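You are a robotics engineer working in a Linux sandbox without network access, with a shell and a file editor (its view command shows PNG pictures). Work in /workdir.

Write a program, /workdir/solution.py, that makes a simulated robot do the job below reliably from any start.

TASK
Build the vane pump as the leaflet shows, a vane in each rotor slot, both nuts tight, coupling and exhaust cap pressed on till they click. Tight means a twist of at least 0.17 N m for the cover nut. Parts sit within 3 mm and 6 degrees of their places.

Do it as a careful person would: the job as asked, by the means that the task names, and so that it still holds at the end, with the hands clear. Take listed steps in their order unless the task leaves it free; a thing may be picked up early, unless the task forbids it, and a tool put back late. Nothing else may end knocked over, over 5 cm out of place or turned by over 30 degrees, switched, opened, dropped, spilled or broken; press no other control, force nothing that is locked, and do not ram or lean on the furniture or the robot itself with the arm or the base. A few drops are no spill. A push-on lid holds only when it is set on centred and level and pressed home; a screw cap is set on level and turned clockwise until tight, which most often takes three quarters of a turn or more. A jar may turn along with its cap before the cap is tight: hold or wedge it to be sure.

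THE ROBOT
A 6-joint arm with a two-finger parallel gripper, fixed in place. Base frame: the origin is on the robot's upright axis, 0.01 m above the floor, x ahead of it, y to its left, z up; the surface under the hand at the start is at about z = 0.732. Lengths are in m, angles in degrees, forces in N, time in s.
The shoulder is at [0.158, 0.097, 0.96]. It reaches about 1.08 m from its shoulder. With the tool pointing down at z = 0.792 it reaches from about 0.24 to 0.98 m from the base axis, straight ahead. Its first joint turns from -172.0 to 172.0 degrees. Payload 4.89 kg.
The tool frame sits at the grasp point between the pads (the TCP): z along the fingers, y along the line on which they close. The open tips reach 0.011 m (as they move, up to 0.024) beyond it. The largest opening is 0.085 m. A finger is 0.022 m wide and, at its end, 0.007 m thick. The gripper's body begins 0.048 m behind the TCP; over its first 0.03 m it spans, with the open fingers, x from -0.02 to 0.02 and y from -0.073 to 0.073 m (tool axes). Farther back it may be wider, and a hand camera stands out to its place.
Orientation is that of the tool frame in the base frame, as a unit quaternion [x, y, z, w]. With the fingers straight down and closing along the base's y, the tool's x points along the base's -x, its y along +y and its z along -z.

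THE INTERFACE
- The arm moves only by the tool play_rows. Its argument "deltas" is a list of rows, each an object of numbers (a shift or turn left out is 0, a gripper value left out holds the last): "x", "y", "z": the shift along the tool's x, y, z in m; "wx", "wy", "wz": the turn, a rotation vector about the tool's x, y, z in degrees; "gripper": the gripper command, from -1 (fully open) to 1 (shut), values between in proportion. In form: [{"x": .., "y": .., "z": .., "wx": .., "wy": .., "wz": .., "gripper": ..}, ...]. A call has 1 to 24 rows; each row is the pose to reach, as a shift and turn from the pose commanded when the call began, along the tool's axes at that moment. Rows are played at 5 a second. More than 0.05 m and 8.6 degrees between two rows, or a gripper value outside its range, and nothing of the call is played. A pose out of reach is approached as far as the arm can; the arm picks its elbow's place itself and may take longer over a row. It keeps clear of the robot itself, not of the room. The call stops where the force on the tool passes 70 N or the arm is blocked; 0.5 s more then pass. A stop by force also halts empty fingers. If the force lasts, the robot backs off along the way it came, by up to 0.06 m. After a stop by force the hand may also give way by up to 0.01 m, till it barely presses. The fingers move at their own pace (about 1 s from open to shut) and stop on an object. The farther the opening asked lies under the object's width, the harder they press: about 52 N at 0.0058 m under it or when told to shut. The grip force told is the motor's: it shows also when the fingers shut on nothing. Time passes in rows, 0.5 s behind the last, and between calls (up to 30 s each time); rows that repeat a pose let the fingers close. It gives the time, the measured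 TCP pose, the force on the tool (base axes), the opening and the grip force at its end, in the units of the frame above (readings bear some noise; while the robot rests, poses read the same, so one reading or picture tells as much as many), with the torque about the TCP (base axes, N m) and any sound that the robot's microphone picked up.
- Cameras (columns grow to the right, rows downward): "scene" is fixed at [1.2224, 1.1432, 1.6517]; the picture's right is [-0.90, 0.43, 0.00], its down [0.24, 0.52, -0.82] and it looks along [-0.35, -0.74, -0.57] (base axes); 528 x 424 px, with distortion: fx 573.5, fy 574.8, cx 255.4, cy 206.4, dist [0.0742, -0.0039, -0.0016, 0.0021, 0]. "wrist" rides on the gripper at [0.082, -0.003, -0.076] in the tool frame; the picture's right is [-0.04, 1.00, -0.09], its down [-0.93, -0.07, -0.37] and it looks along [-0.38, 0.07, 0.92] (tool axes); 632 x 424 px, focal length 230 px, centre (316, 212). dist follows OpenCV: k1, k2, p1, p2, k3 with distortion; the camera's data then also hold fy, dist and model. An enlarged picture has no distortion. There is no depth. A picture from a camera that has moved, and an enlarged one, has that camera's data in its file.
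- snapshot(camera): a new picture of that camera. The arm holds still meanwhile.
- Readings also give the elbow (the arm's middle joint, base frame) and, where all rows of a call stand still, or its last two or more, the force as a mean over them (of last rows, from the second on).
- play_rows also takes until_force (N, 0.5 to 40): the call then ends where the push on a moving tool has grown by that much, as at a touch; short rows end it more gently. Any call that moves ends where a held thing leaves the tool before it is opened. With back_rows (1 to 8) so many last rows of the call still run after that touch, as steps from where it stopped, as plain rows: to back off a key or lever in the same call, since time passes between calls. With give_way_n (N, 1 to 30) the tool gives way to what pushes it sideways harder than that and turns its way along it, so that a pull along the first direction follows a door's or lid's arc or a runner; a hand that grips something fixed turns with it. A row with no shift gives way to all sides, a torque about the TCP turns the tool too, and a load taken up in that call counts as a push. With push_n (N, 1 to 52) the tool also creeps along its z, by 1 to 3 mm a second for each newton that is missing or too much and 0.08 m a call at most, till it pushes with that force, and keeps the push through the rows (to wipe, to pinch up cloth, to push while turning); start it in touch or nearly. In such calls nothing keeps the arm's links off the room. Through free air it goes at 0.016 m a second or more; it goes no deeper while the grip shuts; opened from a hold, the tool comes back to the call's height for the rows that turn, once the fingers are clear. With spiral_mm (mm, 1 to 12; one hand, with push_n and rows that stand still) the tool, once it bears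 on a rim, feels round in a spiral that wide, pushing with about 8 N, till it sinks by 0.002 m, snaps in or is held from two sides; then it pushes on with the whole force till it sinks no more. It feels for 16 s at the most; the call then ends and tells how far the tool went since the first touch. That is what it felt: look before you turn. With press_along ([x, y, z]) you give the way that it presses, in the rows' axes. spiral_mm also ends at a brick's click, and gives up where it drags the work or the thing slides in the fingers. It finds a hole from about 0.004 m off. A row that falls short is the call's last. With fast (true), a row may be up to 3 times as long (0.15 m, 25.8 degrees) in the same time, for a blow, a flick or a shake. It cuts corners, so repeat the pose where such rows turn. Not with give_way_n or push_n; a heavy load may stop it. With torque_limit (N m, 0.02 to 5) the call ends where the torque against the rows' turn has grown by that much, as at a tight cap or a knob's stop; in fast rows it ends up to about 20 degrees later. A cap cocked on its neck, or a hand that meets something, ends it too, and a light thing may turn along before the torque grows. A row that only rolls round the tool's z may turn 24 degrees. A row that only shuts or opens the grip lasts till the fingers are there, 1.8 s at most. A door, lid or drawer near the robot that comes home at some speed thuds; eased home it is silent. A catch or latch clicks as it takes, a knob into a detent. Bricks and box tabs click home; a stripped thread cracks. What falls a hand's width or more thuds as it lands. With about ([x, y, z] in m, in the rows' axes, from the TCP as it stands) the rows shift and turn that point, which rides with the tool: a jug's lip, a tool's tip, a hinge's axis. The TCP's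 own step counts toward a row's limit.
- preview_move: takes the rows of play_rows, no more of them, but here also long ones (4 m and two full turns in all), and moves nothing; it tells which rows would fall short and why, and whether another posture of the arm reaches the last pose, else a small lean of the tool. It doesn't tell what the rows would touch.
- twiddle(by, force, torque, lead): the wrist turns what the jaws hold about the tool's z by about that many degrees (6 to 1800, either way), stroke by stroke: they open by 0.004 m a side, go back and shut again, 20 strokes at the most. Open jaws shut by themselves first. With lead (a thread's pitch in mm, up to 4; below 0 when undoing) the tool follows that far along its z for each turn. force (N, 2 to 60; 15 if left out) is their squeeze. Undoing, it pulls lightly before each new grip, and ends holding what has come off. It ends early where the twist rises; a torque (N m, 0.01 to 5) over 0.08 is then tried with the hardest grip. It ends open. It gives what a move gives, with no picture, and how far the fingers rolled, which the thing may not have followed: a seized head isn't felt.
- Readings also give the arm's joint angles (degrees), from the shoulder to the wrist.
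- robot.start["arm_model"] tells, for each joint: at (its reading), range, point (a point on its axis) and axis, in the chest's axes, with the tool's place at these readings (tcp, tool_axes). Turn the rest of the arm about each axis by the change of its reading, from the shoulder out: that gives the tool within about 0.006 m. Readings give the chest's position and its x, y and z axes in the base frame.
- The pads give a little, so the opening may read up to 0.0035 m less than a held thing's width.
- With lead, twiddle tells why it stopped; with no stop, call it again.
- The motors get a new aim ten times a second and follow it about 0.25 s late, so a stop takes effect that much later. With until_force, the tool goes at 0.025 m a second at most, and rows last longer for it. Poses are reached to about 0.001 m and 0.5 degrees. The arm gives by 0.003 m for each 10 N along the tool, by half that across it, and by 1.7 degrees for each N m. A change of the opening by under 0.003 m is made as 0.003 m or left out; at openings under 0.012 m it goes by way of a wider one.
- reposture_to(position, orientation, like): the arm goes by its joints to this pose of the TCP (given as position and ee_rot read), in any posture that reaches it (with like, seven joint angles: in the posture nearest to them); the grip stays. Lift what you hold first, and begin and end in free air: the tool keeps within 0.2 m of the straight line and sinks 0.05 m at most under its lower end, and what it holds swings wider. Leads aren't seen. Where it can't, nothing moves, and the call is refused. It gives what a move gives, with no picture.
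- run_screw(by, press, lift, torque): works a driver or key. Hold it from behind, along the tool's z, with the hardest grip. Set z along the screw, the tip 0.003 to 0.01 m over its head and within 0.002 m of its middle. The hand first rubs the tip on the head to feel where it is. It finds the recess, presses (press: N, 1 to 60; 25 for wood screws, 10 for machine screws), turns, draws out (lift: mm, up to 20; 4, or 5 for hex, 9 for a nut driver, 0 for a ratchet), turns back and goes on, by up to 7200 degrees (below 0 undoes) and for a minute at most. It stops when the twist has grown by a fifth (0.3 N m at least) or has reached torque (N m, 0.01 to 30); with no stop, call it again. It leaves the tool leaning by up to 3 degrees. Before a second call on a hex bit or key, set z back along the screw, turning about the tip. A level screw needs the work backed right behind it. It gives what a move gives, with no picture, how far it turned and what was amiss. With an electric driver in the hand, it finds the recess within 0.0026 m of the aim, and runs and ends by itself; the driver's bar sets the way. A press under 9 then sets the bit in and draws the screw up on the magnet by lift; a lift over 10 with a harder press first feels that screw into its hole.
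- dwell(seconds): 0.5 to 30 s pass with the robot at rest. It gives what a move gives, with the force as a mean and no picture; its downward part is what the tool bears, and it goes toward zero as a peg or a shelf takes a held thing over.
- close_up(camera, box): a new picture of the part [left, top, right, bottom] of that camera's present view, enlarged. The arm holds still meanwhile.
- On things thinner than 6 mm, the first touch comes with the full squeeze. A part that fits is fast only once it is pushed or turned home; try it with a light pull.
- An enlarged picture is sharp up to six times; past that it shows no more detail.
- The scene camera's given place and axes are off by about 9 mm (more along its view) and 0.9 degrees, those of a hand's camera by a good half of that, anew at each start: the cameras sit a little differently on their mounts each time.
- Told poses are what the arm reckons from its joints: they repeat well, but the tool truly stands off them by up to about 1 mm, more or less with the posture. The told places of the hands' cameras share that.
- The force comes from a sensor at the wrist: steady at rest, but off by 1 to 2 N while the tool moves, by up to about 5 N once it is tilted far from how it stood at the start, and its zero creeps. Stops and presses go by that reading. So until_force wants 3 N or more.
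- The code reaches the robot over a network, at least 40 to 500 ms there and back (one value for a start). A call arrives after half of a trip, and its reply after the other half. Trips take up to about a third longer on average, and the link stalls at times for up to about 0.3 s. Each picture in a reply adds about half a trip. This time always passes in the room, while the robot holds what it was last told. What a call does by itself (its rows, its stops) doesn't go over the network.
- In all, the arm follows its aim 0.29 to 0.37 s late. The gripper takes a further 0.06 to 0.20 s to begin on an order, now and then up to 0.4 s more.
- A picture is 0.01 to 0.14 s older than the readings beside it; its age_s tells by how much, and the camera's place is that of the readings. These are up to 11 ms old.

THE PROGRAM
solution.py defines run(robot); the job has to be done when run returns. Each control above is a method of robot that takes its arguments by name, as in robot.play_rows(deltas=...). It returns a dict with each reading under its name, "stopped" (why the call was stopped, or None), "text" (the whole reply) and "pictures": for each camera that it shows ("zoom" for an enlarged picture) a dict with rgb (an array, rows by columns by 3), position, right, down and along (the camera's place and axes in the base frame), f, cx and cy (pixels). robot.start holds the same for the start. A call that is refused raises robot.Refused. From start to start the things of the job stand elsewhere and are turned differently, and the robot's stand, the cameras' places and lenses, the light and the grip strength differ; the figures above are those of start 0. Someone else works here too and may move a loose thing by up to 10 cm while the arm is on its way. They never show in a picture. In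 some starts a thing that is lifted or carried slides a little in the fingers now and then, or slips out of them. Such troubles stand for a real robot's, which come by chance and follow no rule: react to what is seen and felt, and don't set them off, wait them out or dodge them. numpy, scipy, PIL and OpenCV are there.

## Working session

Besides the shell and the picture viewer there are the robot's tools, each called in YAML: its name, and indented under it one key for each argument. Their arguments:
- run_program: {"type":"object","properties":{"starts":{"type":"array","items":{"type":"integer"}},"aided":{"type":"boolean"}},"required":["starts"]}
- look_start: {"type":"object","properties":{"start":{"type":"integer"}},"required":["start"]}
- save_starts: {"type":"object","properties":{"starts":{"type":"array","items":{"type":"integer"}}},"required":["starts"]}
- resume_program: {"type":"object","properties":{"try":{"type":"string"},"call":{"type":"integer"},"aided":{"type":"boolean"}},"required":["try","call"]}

Start 0 reads:
time: 0.0
position: [0.5081, -0.261, 1.0373]
ee_rot: [0.001, 1.0, -0.002, 0.0]
contact_force: [0.0, 0.0, 0.0]
moment: [0.0, 0.0, 0.0]
grip_width: 0.0851
grip_force: 0.0
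joint angles: [-45.1, 3.1, 0.0, 102.4, 105.6, 90.2, -45.1]
elbow: [0.081, -0.0111, 1.384]
chest position: [0.0001, -0.0001, 0.9601]
chest axes: [[1.0, 0.0, 0.0], [0.0, 1.0, 0.0], [0.0, 0.0, 1.0]]
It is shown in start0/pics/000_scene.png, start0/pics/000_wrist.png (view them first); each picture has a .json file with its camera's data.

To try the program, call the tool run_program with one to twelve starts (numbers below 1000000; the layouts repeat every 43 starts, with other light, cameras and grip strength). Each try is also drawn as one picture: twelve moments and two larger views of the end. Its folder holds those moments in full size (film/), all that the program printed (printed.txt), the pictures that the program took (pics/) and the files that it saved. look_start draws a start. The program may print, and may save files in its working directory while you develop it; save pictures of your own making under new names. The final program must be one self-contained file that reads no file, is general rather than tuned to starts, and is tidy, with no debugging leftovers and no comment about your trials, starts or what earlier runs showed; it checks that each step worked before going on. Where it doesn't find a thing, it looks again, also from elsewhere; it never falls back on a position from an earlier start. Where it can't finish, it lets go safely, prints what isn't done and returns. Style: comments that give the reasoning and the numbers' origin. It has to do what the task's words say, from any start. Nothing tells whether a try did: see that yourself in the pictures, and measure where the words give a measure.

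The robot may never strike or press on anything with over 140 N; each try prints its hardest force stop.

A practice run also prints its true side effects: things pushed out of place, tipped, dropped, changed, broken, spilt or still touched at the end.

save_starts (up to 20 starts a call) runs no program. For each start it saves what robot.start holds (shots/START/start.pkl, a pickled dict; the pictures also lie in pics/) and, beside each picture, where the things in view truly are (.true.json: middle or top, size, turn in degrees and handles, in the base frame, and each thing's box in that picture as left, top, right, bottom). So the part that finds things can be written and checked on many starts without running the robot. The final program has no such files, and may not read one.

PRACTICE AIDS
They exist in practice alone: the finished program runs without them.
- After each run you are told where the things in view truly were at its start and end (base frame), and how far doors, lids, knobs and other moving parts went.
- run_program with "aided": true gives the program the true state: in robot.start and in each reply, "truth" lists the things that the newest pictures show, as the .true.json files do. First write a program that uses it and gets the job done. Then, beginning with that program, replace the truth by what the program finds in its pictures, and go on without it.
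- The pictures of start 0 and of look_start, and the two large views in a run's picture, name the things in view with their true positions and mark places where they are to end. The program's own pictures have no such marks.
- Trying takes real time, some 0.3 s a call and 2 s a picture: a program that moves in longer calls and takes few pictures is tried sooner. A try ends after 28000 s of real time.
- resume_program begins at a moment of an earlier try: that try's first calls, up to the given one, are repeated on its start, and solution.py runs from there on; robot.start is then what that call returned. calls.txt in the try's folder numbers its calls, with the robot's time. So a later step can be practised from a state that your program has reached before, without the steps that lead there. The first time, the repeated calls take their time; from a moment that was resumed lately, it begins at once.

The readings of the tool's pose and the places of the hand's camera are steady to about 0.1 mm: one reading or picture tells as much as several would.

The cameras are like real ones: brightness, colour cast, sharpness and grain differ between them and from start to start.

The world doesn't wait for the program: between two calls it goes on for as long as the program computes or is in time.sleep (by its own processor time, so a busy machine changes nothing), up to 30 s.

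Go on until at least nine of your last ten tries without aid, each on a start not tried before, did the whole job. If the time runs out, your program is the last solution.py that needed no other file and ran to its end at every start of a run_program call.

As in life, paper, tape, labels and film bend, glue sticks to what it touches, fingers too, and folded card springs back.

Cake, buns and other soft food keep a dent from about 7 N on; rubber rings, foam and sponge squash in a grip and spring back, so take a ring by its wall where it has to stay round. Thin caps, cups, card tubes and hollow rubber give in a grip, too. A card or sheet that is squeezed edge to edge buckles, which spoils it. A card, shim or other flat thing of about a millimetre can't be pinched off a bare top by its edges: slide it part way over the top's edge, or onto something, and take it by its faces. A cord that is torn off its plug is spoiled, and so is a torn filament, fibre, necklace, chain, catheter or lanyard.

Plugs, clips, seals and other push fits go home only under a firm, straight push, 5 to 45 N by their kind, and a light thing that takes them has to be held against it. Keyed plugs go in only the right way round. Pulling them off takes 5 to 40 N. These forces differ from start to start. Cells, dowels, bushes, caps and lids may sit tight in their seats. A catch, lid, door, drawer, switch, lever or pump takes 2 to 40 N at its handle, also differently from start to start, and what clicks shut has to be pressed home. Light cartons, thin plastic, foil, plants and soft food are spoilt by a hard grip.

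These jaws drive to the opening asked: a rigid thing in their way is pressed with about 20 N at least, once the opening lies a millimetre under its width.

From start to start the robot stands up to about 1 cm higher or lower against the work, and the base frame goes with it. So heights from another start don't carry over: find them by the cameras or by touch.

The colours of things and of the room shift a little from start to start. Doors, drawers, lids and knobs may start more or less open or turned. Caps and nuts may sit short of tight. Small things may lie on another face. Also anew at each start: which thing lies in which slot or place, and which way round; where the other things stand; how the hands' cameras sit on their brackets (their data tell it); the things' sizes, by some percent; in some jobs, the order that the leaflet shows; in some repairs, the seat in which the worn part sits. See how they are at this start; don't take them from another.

```bash
cd /workdir; ls -laR . | head -50; cat start0/pics/*.json; nproc; free -g; python3 -c "import cv2, scipy, numpy; print(cv2.__version__, scipy.__version__, numpy.__version__)"
```

```text
.:
total 16
drwxr-xr-x  4 agent agent 4096 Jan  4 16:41 .
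drwxr-xr-x 22 root  root  4096 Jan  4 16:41 ..
drwxr-xr-x  2 agent agent 4096 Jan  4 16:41 pics
drwxr-xr-x  3 agent agent 4096 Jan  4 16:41 start0

./pics:
total 8
drwxr-xr-x 2 agent agent 4096 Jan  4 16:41 .
drwxr-xr-x 4 agent agent 4096 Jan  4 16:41 ..

./start0:
total 12
drwxr-xr-x 3 agent agent 4096 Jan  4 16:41 .
drwxr-xr-x 4 agent agent 4096 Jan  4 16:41 ..
drwxr-xr-x 2 agent agent 4096 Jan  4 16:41 pics

./start0/pics:
total 868
drwxr-xr-x 2 agent agent   4096 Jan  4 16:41 .
drwxr-xr-x 3 agent agent   4096 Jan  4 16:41 ..
-rw-r--r-- 1 agent agent    275 Jan  1  1970 000_scene.json
-rw-r--r-- 1 agent agent 388954 Jan  1  1970 000_scene.png
-rw-r--r-- 1 agent agent    199 Jan  1  1970 000_wrist.json
-rw-r--r-- 1 agent agent 482094 Jan  1  1970 000_wrist.png
{"position": [1.2224, 1.1432, 1.6517], "right": [-0.9044, 0.4266, 0.0], "down": [0.2448, 0.519, -0.819], "along": [-0.3494, -0.7407, -0.5738], "f": 573.5, "cx": 255.4, "cy": 206.4, "fy": 574.8, "dist": [0.0742, -0.0039, -0.0016, 0.0021, 0], "model": "radial", "age_s": 0.092}{"position": [0.4253, -0.2639, 1.1131], "right": [0.0372, 0.9959, 0.0819], "down": [0.9262, -0.0651, 0.3713], "along": [0.3751, 0.0621, -0.9249], "f": 229.9, "cx": 316.0, "cy": 212.0, "age_s": 0.105}2
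               total        used        free      shared  buff/cache   available
Mem:               3           0           3           0           0           3
Swap:              0           0           0
4.12.0 1.16.1 2.3.5
```

View /workdir/start0/pics/000_scene.png

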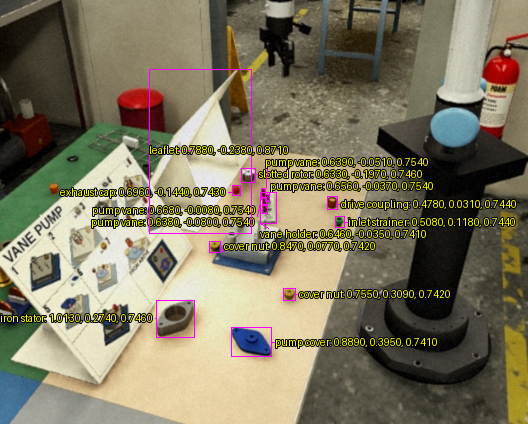

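View /workdir/start0/pics/000_wrist.png

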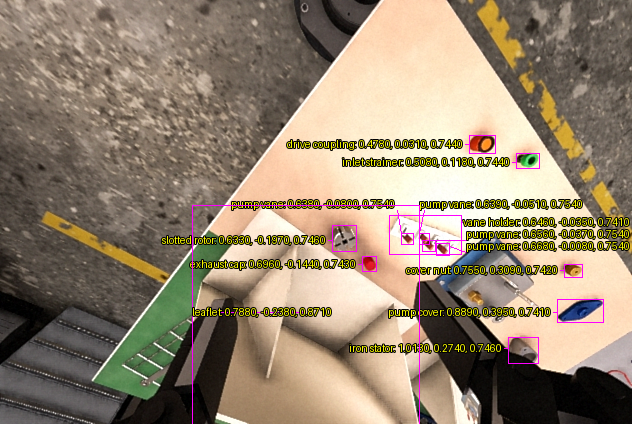

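save_starts:
  starts: [0,1,2,3,4,5,6,7,8,9,10,11,12,13,14,15,16,17,18,19]

```text
shots/0: start.pkl, pics/000_scene.true.json, pics/000_wrist.true.json
shots/1: start.pkl, pics/000_scene.true.json, pics/000_wrist.true.json
shots/2: start.pkl, pics/000_scene.true.json, pics/000_wrist.true.json
shots/3: start.pkl, pics/000_scene.true.json, pics/000_wrist.true.json
shots/4: start.pkl, pics/000_scene.true.json, pics/000_wrist.true.json
shots/5: start.pkl, pics/000_scene.true.json, pics/000_wrist.true.json
shots/6: start.pkl, pics/000_scene.true.json, pics/000_wrist.true.json
shots/7: start.pkl, pics/000_scene.true.json, pics/000_wrist.true.json
shots/8: start.pkl, pics/000_scene.true.json, pics/000_wrist.true.json
shots/9: start.pkl, pics/000_scene.true.json, pics/000_wrist.true.json
shots/10: start.pkl, pics/000_scene.true.json, pics/000_wrist.true.json
shots/11: start.pkl, pics/000_scene.true.json, pics/000_wrist.true.json
shots/12: start.pkl, pics/000_scene.true.json, pics/000_wrist.true.json
shots/13: start.pkl, pics/000_scene.true.json, pics/000_wrist.true.json
shots/14: start.pkl, pics/000_scene.true.json, pics/000_wrist.true.json
shots/15: start.pkl, pics/000_scene.true.json, pics/000_wrist.true.json
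shots/16: start.pkl, pics/000_scene.true.json, pics/000_wrist.true.json
shots/17: start.pkl, pics/000_scene.true.json, pics/000_wrist.true.json
shots/18: start.pkl, pics/000_scene.true.json, pics/000_wrist.true.json
shots/19: start.pkl, pics/000_scene.true.json, pics/000_wrist.true.json
```

```bash
cd /workdir; ls -R shots/0; cat shots/0/pics/*true.json
```

```text
shots/0:
pics
start.pkl

shots/0/pics:
000_scene.json
000_scene.png
000_scene.true.json
000_wrist.json
000_wrist.png
000_wrist.true.json
{"time_s": 0.0, "things": [{"name": "slotted rotor", "centre": [0.633, -0.197, 0.746], "size": [0.039, 0.039, 0.028], "yaw": -68.0, "tilt": 0, "foot_top_z": [0.732, 0.76], "box": [241, 168, 255, 182]}, {"name": "iron stator", "centre": [1.013, 0.274, 0.746], "size": [0.102, 0.057, 0.028], "yaw": 25.0, "tilt": 0, "foot_top_z": [0.732, 0.76], "box": [156, 300, 194, 337]}, {"name": "pump cover", "centre": [0.889, 0.395, 0.741], "size": [0.102, 0.057, 0.017], "yaw": 116.0, "tilt": 0, "foot_top_z": [0.732, 0.749], "box": [231, 327, 271, 356]}, {"name": "pump vane", "centre": [0.668, -0.008, 0.754], "size": [0.004, 0.012, 0.028], "yaw": -115.0, "tilt": 0, "foot_top_z": [0.74, 0.768], "box": [262, 204, 267, 213]}, {"name": "pump vane", "centre": [0.656, -0.037, 0.754], "size": [0.004, 0.012, 0.028], "yaw": 58.0, "tilt": 0, "foot_top_z": [0.74, 0.768], "box": [262, 197, 266, 205]}, {"name": "pump vane", "centre": [0.639, -0.051, 0.754], "size": [0.004, 0.012, 0.028], "yaw": 66.0, "tilt": 0, "foot_top_z": [0.74, 0.768], "box": [265, 194, 269, 201]}, {"name": "pump vane", "centre": [0.638, -0.08, 0.754], "size": [0.004, 0.012, 0.028], "yaw": 46.0, "tilt": 0, "foot_top_z": [0.74, 0.768], "box": [261, 188, 265, 197]}, {"name": "inlet strainer", "centre": [0.508, 0.118, 0.744], "size":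 [0.024, 0.022, 0.023], "yaw": -142.0, "tilt": 0, "foot_top_z": [0.732, 0.755], "box": [335, 216, 344, 227]}, {"name": "cover nut", "centre": [0.847, 0.077, 0.742], "size": [0.025, 0.025, 0.02], "yaw": -65.0, "tilt": 0, "foot_top_z": [0.732, 0.752], "box": [209, 241, 220, 252]}, {"name": "cover nut", "centre": [0.755, 0.309, 0.742], "size": [0.025, 0.025, 0.02], "yaw": -106.0, "tilt": 0, "foot_top_z": [0.732, 0.752], "box": [283, 288, 295, 300]}, {"name": "drive coupling", "centre": [0.478, 0.031, 0.744], "size": [0.027, 0.027, 0.024], "yaw": -133.0, "tilt": 0, "foot_top_z": [0.732, 0.756], "box": [327, 196, 337, 209]}, {"name": "exhaust cap", "centre": [0.696, -0.144, 0.743], "size": [0.022, 0.022, 0.021], "yaw": 155.0, "tilt": 0, "foot_top_z": [0.732, 0.753], "box": [232, 185, 240, 195]}, {"name": "leaflet", "centre": [0.788, -0.238, 0.871], "size": [0.44, 0.202, 0.278], "yaw": 47.0, "tilt": 0, "foot_top_z": [0.732, 1.01], "box": [149, 69, 251, 233]}, {"name": "vane holder", "centre": [0.646, -0.035, 0.741], "size": [0.142, 0.039, 0.017], "yaw": -114.0, "tilt": 0, "foot_top_z": [0.732, 0.749], "box": [260, 192, 276, 223]}]}{"time_s": 0.0, "things": [{"name": "slotted rotor", "centre": [0.633, -0.197, 0.746], "size": [0.039, 0.039, 0.028], "yaw": -68.0, "tilt": 0, "foot_top_z": [0.732, 0.76], "box": [332, 225, 356, 251]}, {"name": "iron stator", "centre": [1.013, 0.274, 0.746], "size": [0.102, 0.057, 0.028], "yaw": 25.0, "tilt": 0, "foot_top_z": [0.732, 0.76], "box": [508, 337, 538, 363]}, {"name": "pump cover", "centre": [0.889, 0.395, 0.741], "size": [0.102, 0.057, 0.017], "yaw": 116.0, "tilt": 0, "foot_top_z": [0.732, 0.749], "box": [557, 299, 603, 322]}, {"name": "pump vane", "centre": [0.668, -0.008, 0.754], "size": [0.004, 0.012, 0.028], "yaw": -115.0, "tilt": 0,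 "foot_top_z": [0.74, 0.768], "box": [436, 243, 449, 255]}, {"name": "pump vane", "centre": [0.656, -0.037, 0.754], "size": [0.004, 0.012, 0.028], "yaw": 58.0, "tilt": 0, "foot_top_z": [0.74, 0.768], "box": [422, 240, 435, 251]}, {"name": "pump vane", "centre": [0.639, -0.051, 0.754], "size": [0.004, 0.012, 0.028], "yaw": 66.0, "tilt": 0, "foot_top_z": [0.74, 0.768], "box": [419, 233, 429, 244]}, {"name": "pump vane", "centre": [0.638, -0.08, 0.754], "size": [0.004, 0.012, 0.028], "yaw": 46.0, "tilt": 0, "foot_top_z": [0.74, 0.768], "box": [401, 233, 413, 244]}, {"name": "inlet strainer", "centre": [0.508, 0.118, 0.744], "size": [0.024, 0.022, 0.023], "yaw": -142.0, "tilt": 0, "foot_top_z": [0.732, 0.755], "box": [516, 153, 539, 168]}, {"name": "cover nut", "centre": [0.847, 0.077, 0.742], "size": [0.025, 0.025, 0.02], "yaw": -65.0, "tilt": 0, "foot_top_z": [0.732, 0.752]}, {"name": "cover nut", "centre": [0.755, 0.309, 0.742], "size": [0.025, 0.025, 0.02], "yaw": -106.0, "tilt": 0, "foot_top_z": [0.732, 0.752], "box": [564, 264, 582, 277]}, {"name": "drive coupling", "centre": [0.478, 0.031, 0.744], "size": [0.027, 0.027, 0.024], "yaw": -133.0, "tilt": 0, "foot_top_z": [0.732, 0.756], "box": [469, 135, 495, 153]}, {"name": "exhaust cap", "centre": [0.696, -0.144, 0.743], "size": [0.022, 0.022, 0.021], "yaw": 155.0, "tilt": 0, "foot_top_z": [0.732, 0.753], "box": [362, 256, 376, 271]}, {"name": "leaflet", "centre": [0.788, -0.238, 0.871], "size": [0.44, 0.202, 0.278], "yaw": 47.0, "tilt": 0, "foot_top_z": [0.732, 1.01], "box": [192, 205, 419, 424]}, {"name": "vane holder", "centre": [0.646, -0.035, 0.741], "size": [0.142, 0.039, 0.017], "yaw": -114.0, "tilt": 0, "foot_top_z": [0.732, 0.749], "box": [389, 215, 461, 254]}]}
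```

```bash
cd /workdir; mkdir -p tmp; cat > tmp/mont.py <<'E'
import sys, cv2, numpy as np
def mont(files, out, cols=3, scale=1.0):
    ims=[cv2.imread(f) for f in files]
    h=max(i.shape[0] for i in ims); w=max(i.shape[1] for i in ims)
    rows=(len(ims)+cols-1)//cols
    M=np.zeros((rows*h,cols*w,3),np.uint8)
    for k,i in enumerate(ims):
        M[k//cols*h:k//cols*h+i.shape[0],k%cols*w:k%cols*w+i.shape[1]]=i
        cv2.putText(M,files[k][-28:],(k%cols*w+3,k//cols*h+14),0,0.45,(0,255,255),1)
    if scale!=1: M=cv2.resize(M,None,fx=scale,fy=scale,interpolation=cv2.INTER_AREA if scale<1 else cv2.INTER_CUBIC)
    cv2.imwrite(out,M)
if __name__=="__main__":
    mont(sys.argv[4:],sys.argv[1],int(sys.argv[2]),float(sys.argv[3]))
E
python3 tmp/mont.py tmp/m.png 3 1 shots/{0,1,2,3,4,5,6,7,8}/pics/000_scene.png
python3 tmp/mont.py tmp/m2.png 3 1 shots/{0,1,2,3,4,5,6,7,8}/pics/000_wrist.png
python3 -c "
import pickle
s=pickle.load(open('shots/0/start.pkl','rb'))
for k,v in s.items():
    if k!='pictures': print(k,v)
for k,v in s['pictures'].items(): print(k,{a:(b if a!='rgb' else b.shape) for a,b in v.items()})
"
```

```text
stopped None
text time: 0.0
position: [0.5081, -0.261, 1.0373]
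ee_rot: [0.001, 1.0, -0.002, 0.0]
contact_force: [0.0, 0.0, 0.0]
moment: [0.0, 0.0, 0.0]
grip_width: 0.0851
grip_force: 0.0
joint angles: [-45.1, 3.1, 0.0, 102.4, 105.6, 90.2, -45.1]
elbow: [0.081, -0.0111, 1.384]
chest position: [0.0001, -0.0001, 0.9601]
chest axes: [[1.0, 0.0, 0.0], [0.0, 1.0, 0.0], [0.0, 0.0, 1.0]]
time 0.0
position [0.5081, -0.261, 1.0373]
ee_rot [0.001, 1.0, -0.002, 0.0]
contact_force [0.0, 0.0, 0.0]
moment [0.0, 0.0, 0.0]
grip_width 0.0851
grip_force 0.0
joint angles [-45.1, 3.1, 0.0, 102.4, 105.6, 90.2, -45.1]
elbow [0.081, -0.0111, 1.384]
chest position [0.0001, -0.0001, 0.9601]
chest axes [[1.0, 0.0, 0.0], [0.0, 1.0, 0.0], [0.0, 0.0, 1.0]]
arm_model {'at': [-45.13, 3.13, 0.0, 102.42, 105.64, 90.15, -45.08], 'range': [[-170.0, 170.0], [-95.0, 112.0], [0.0, 0.0], [2.0, 164.0], [-66.0, 273.0], [-170.0, 170.0], [-175.0, 175.0]], 'point': [[0.06, 0.0, 0.0], [0.1578, 0.0974, 0.0], [0.1578, 0.0974, 0.0], [0.0813, -0.0115, 0.4244], [0.3478, -0.2791, 0.3193], [0.4378, -0.1895, 0.3193], [0.5082, -0.2607, 0.2194]], 'axis': [[0.0, 0.0, 1.0], [0.7087, 0.7055, 0.0], [0.0, 0.0, 0.0], [0.7087, 0.7055, 0.0], [-0.7087, -0.7055, 0.0], [-0.7055, 0.7087, -0.0016], [-0.0007, -0.003, -1.0]], 'slides': [False, False, False, False, False, False, False], 'tcp': [0.5081, -0.2611, 0.0774], 'tool_axes': [[-1.0, 0.0009, 0.0007], [0.0009, 1.0, -0.003], [-0.0007, -0.003, -1.0]]}
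scene {'position': array([1.2224, 1.1432, 1.6517]), 'right': array([-0.9044,  0.4266,  0.    ]), 'down': array([ 0.2448,  0.519 , -0.819 ]), 'along': array([-0.3494, -0.7407, -0.5738]), 'f': 573.5, 'cx': 255.4, 'cy': 206.4, 'fy': 574.8, 'dist': array([ 0.0742, -0.0039, -0.0016,  0.0021,  0.    ]), 'model': 'radial', 'age_s': 0.092, 'rgb': (424, 528, 3)}
wrist {'position': array([ 0.4253, -0.2639,  1.1131]), 'right': array([0.0372, 0.9959, 0.0819]), 'down': array([ 0.9262, -0.0651,  0.3713]), 'along': array([ 0.3751,  0.0621, -0.9249]), 'f': 229.9, 'cx': 316.0, 'cy': 212.0, 'age_s': 0.105, 'rgb': (424, 632, 3)}
```

View /workdir/tmp/m.png

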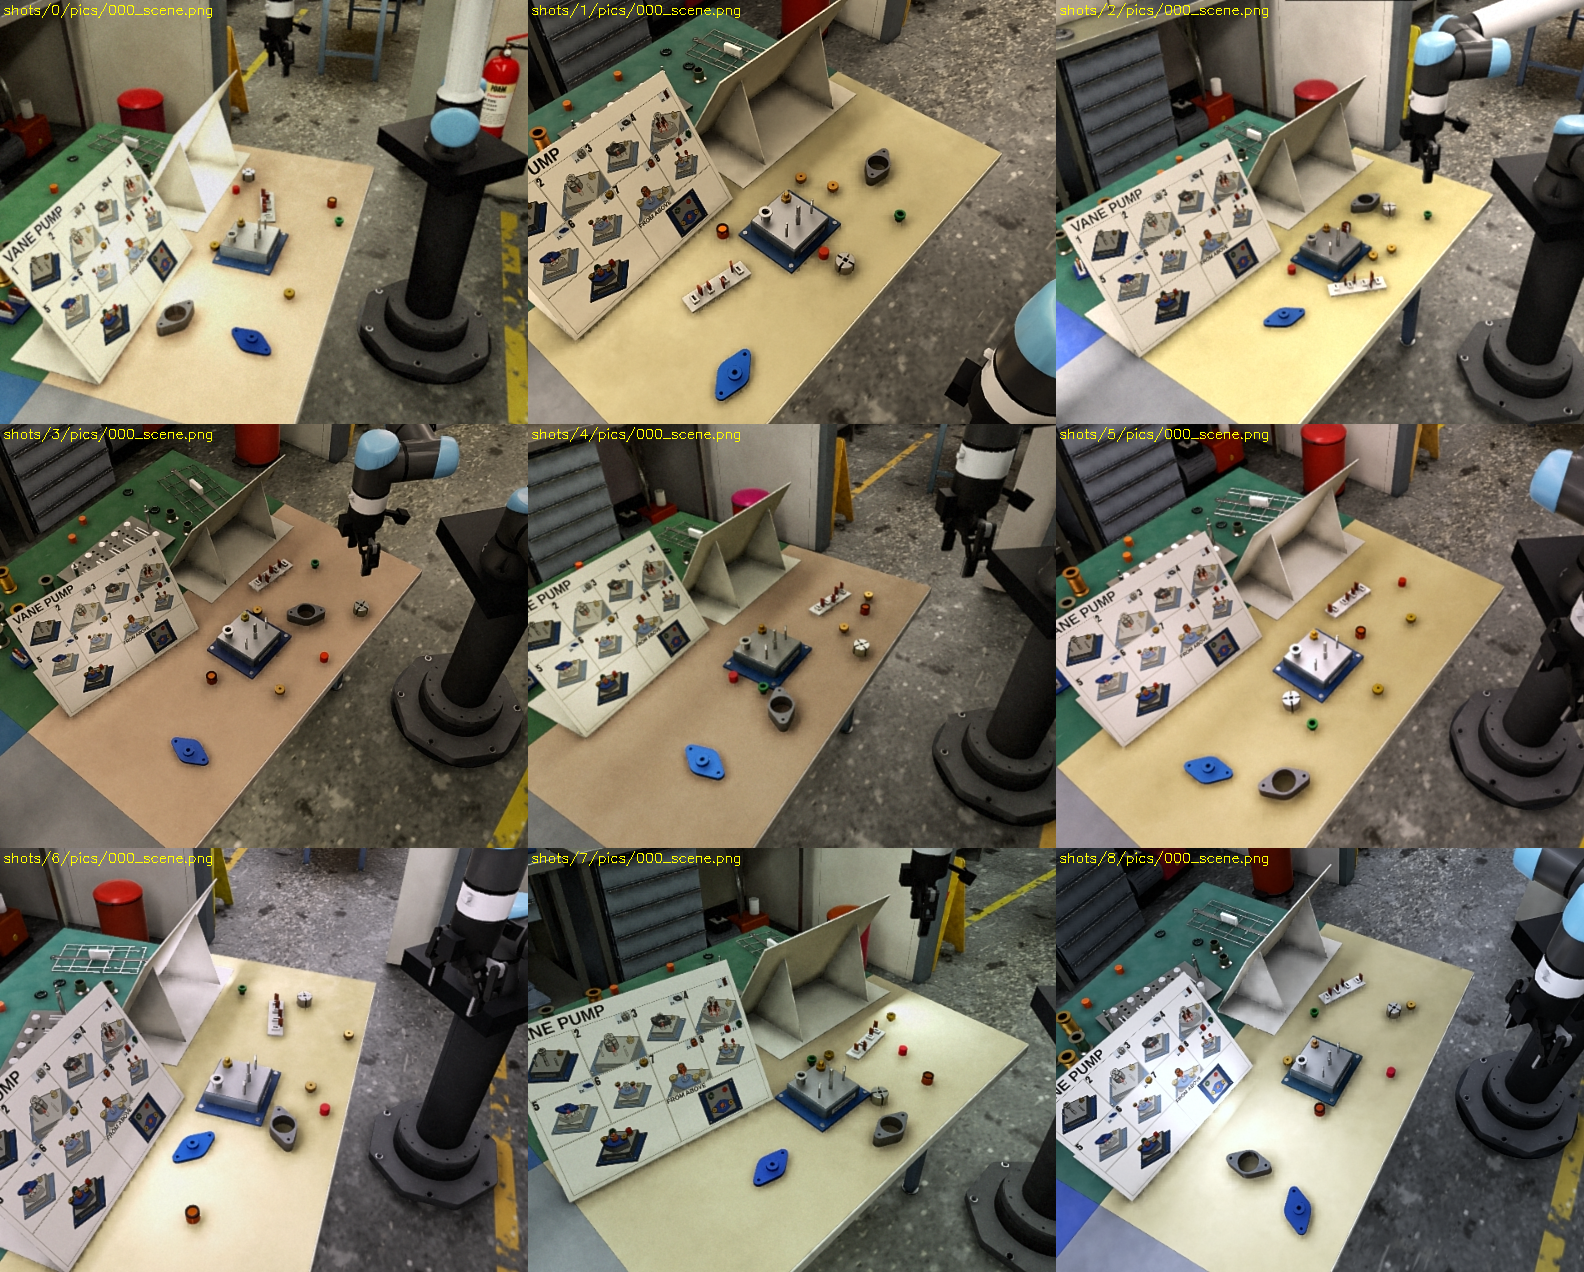

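View /workdir/tmp/m2.png

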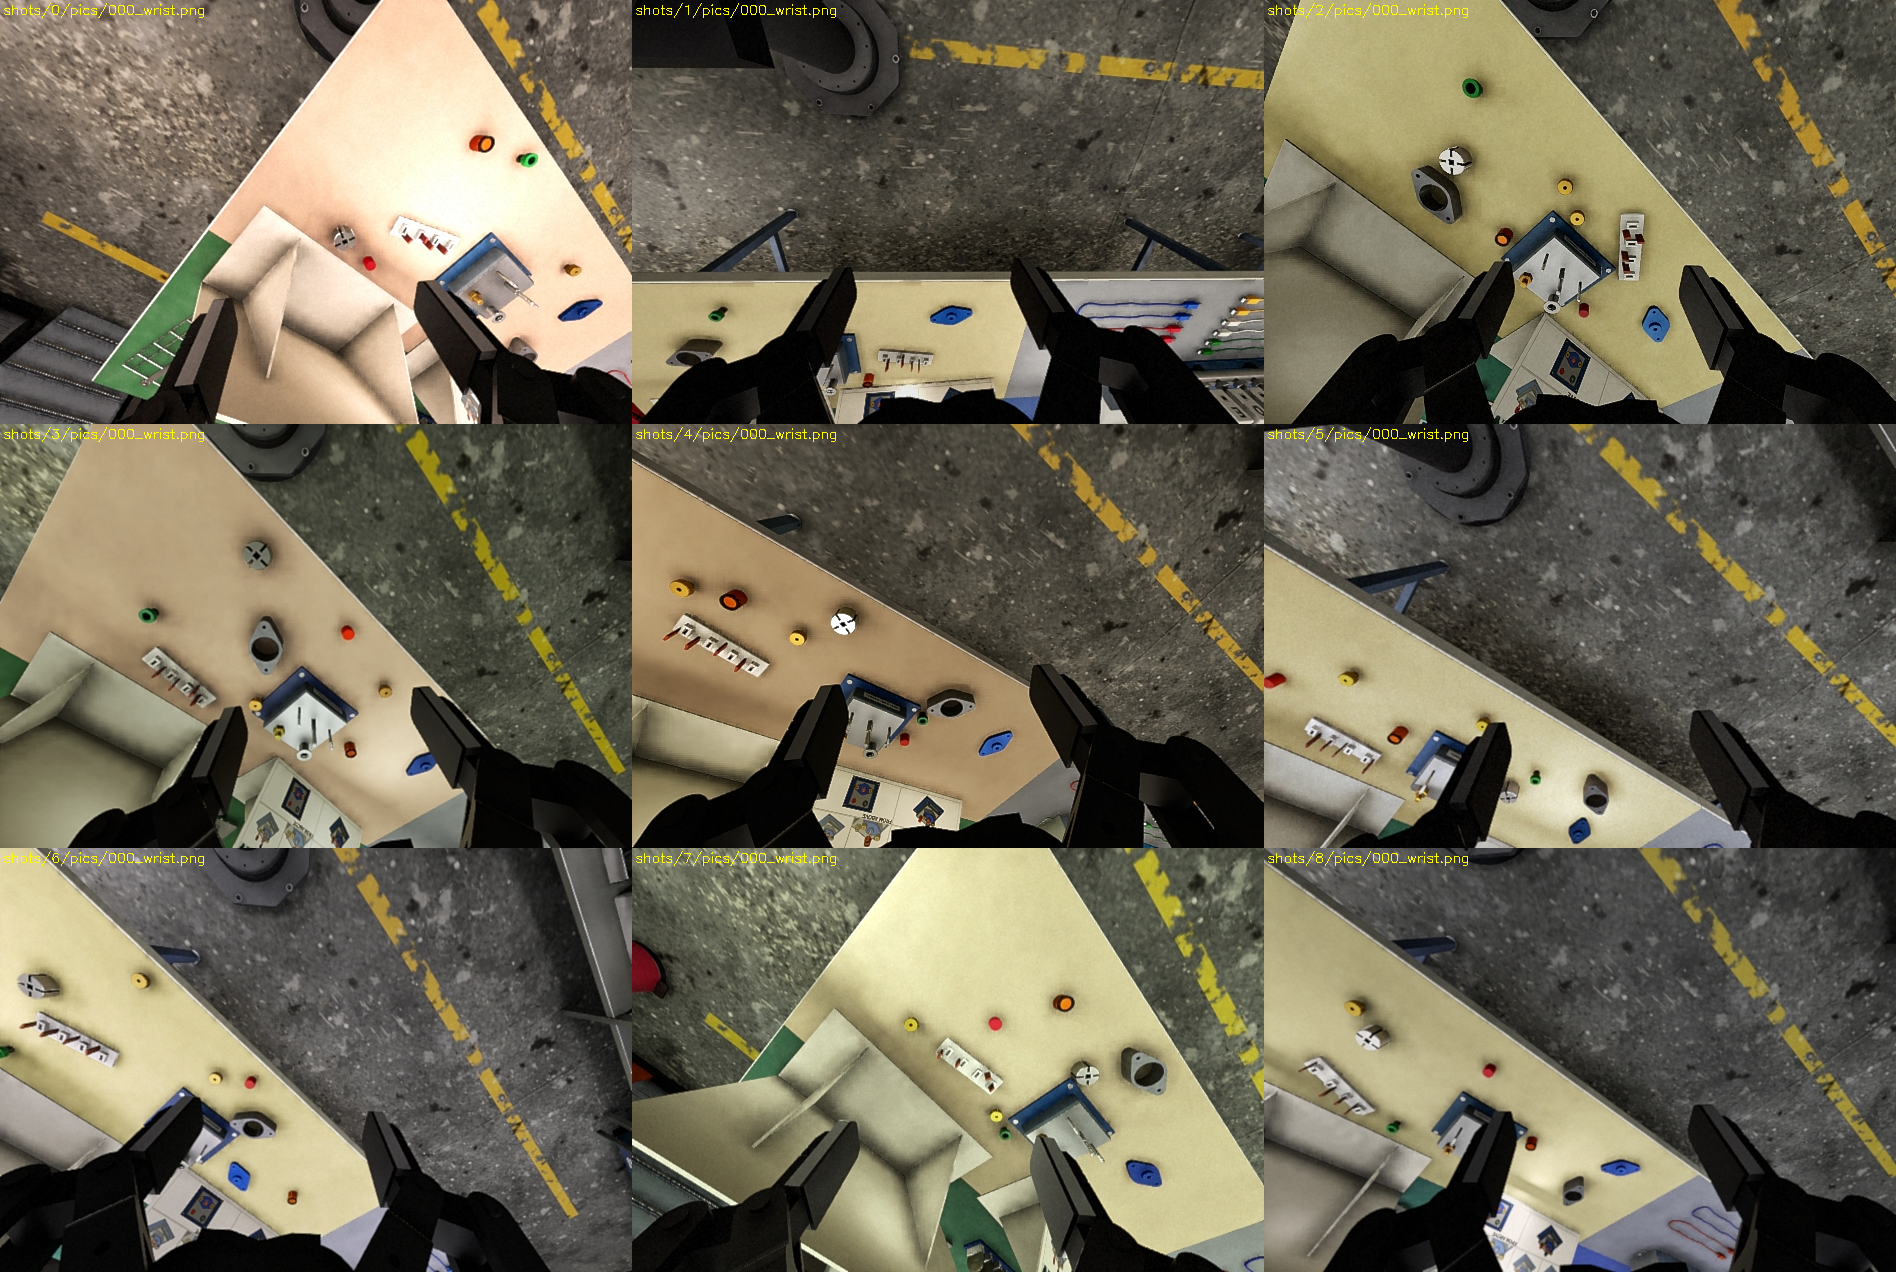

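```bash
cd /workdir; cat > solution.py <<'E'
def run(robot):
    r=robot.close_up(camera="scene", box=[0,130,240,370])
    print(r["text"], {k:(v if k!='rgb' else v.shape) for k,v in r["pictures"]["zoom"].items()})
    for b in ([20,200,110,280],[80,160,170,240],[130,140,220,220],[40,255,130,335],[100,215,190,295],[140,190,230,290],[225,200,325,290]):
        r=robot.close_up(camera="scene", box=b)
E
```

```text
(no output)
```

run_program:
  starts: [2]
  aided: true

```text
start 2: the program ran to its end; ended at 2 s after 8 calls; force stops 0; side effects: none; picture: runs/002_start2/film.png
truly, at the start (base frame, m): slotted rotor middle [0.54, -0.064, 0.764], turned -12.0 degrees; iron stator middle [0.597, -0.108, 0.764], turned 22.0 degrees; pump cover middle [0.888, 0.284, 0.759], turned -167.0 degrees; pump vane middle [0.662, 0.205, 0.772], turned -164.0 degrees; pump vane middle [0.67, 0.228, 0.772], turned -175.0 degrees; pump vane middle [0.705, 0.206, 0.772], turned 170.0 degrees; pump vane middle [0.729, 0.209, 0.772], turned 177.0 degrees; inlet strainer middle [0.442, -0.016, 0.762], turned 114.0 degrees; cover nut middle [0.636, 0.123, 0.76], turned -146.0 degrees; cover nut middle [0.582, 0.105, 0.76], turned -113.0 degrees; drive coupling middle [0.677, -0.009, 0.762], turned -36.0 degrees; exhaust cap middle [0.849, 0.132, 0.761], turned 172.0 degrees; vane holder middle [0.701, 0.217, 0.759], turned 1.0 degrees
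truly, at the end (base frame, m): slotted rotor middle [0.54, -0.064, 0.764], turned -12.0 degrees; iron stator middle [0.597, -0.108, 0.764], turned 22.0 degrees; pump cover middle [0.888, 0.284, 0.759], turned -167.0 degrees; pump vane middle [0.662, 0.205, 0.772], turned -164.0 degrees; pump vane middle [0.67, 0.228, 0.772], turned -175.0 degrees; pump vane middle [0.705, 0.206, 0.772], turned 170.0 degrees; pump vane middle [0.729, 0.209, 0.772], turned 177.0 degrees; inlet strainer middle [0.442, -0.016, 0.762], turned 114.0 degrees; cover nut middle [0.636, 0.123, 0.76], turned -146.0 degrees; cover nut middle [0.582, 0.105, 0.76], turned -113.0 degrees; drive coupling middle [0.677, -0.009, 0.762], turned -36.0 degrees; exhaust cap middle [0.849, 0.132, 0.761], turned 172.0 degrees; vane holder middle [0.701, 0.217, 0.759], turned 1.0 degrees
1.78 times; it has an f, cx and cy of its own {'position': array([0.9773, 1.2051, 1.7192]), 'right': array([-0.982,  0.189,  0.   ]), 'down': array([ 0.1135,  0.5894, -0.7998]), 'along': array([-0.1512, -0.7854, -0.6003]), 'f': 1030.2, 'cx': 484.4, 'cy': 161.4, 'age_s': 0.098, 'rgb': (425, 528, 3)}
```

save_starts:
  starts: [20,21,22,23,24,25,26,27,28,29,30,31,32,33,34,35,36,37,38,39]

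```text
shots/20: start.pkl, pics/000_scene.true.json, pics/000_wrist.true.json
shots/21: start.pkl, pics/000_scene.true.json, pics/000_wrist.true.json
shots/22: start.pkl, pics/000_scene.true.json, pics/000_wrist.true.json
shots/23: start.pkl, pics/000_scene.true.json, pics/000_wrist.true.json
shots/24: start.pkl, pics/000_scene.true.json, pics/000_wrist.true.json
shots/25: start.pkl, pics/000_scene.true.json, pics/000_wrist.true.json
shots/26: start.pkl, pics/000_scene.true.json, pics/000_wrist.true.json
shots/27: start.pkl, pics/000_scene.true.json, pics/000_wrist.true.json
shots/28: start.pkl, pics/000_scene.true.json, pics/000_wrist.true.json
shots/29: start.pkl, pics/000_scene.true.json, pics/000_wrist.true.json
shots/30: start.pkl, pics/000_scene.true.json, pics/000_wrist.true.json
shots/31: start.pkl, pics/000_scene.true.json, pics/000_wrist.true.json
shots/32: start.pkl, pics/000_scene.true.json, pics/000_wrist.true.json
shots/33: start.pkl, pics/000_scene.true.json, pics/000_wrist.true.json
shots/34: start.pkl, pics/000_scene.true.json, pics/000_wrist.true.json
shots/35: start.pkl, pics/000_scene.true.json, pics/000_wrist.true.json
shots/36: start.pkl, pics/000_scene.true.json, pics/000_wrist.true.json
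shots/37: start.pkl, pics/000_scene.true.json, pics/000_wrist.true.json
shots/38: start.pkl, pics/000_scene.true.json, pics/000_wrist.true.json
shots/39: start.pkl, pics/000_scene.true.json, pics/000_wrist.true.json
```

```bash
cd /workdir; ls -R runs/002_start2; cat runs/002_start2/calls.txt; python3 tmp/mont.py tmp/m.png 3 1 runs/002_start2/pics/*zoom*.png
```

```text
runs/002_start2:
calls.txt
film
film.png
pics
printed.txt
solution.py

runs/002_start2/film:
00_0s.png
01_0s.png
02_0s.png
03_0s.png
04_0s.png
05_0s.png
06_2s.png
07_2s.png
08_2s.png
09_2s.png
10_2s.png
11_2s.png

runs/002_start2/pics:
000_scene.json
000_scene.png
000_wrist.json
000_wrist.png
001_zoom.json
001_zoom.png
002_zoom.json
002_zoom.png
003_zoom.json
003_zoom.png
004_zoom.json
004_zoom.png
005_zoom.json
005_zoom.png
006_zoom.json
006_zoom.png
007_zoom.json
007_zoom.png
008_zoom.json
008_zoom.png
1 0.1 s close_up
2 0.4 s close_up
3 0.7 s close_up
4 1.0 s close_up
5 1.3 s close_up
6 1.6 s close_up
7 1.9 s close_up
8 2.2 s close_up
```

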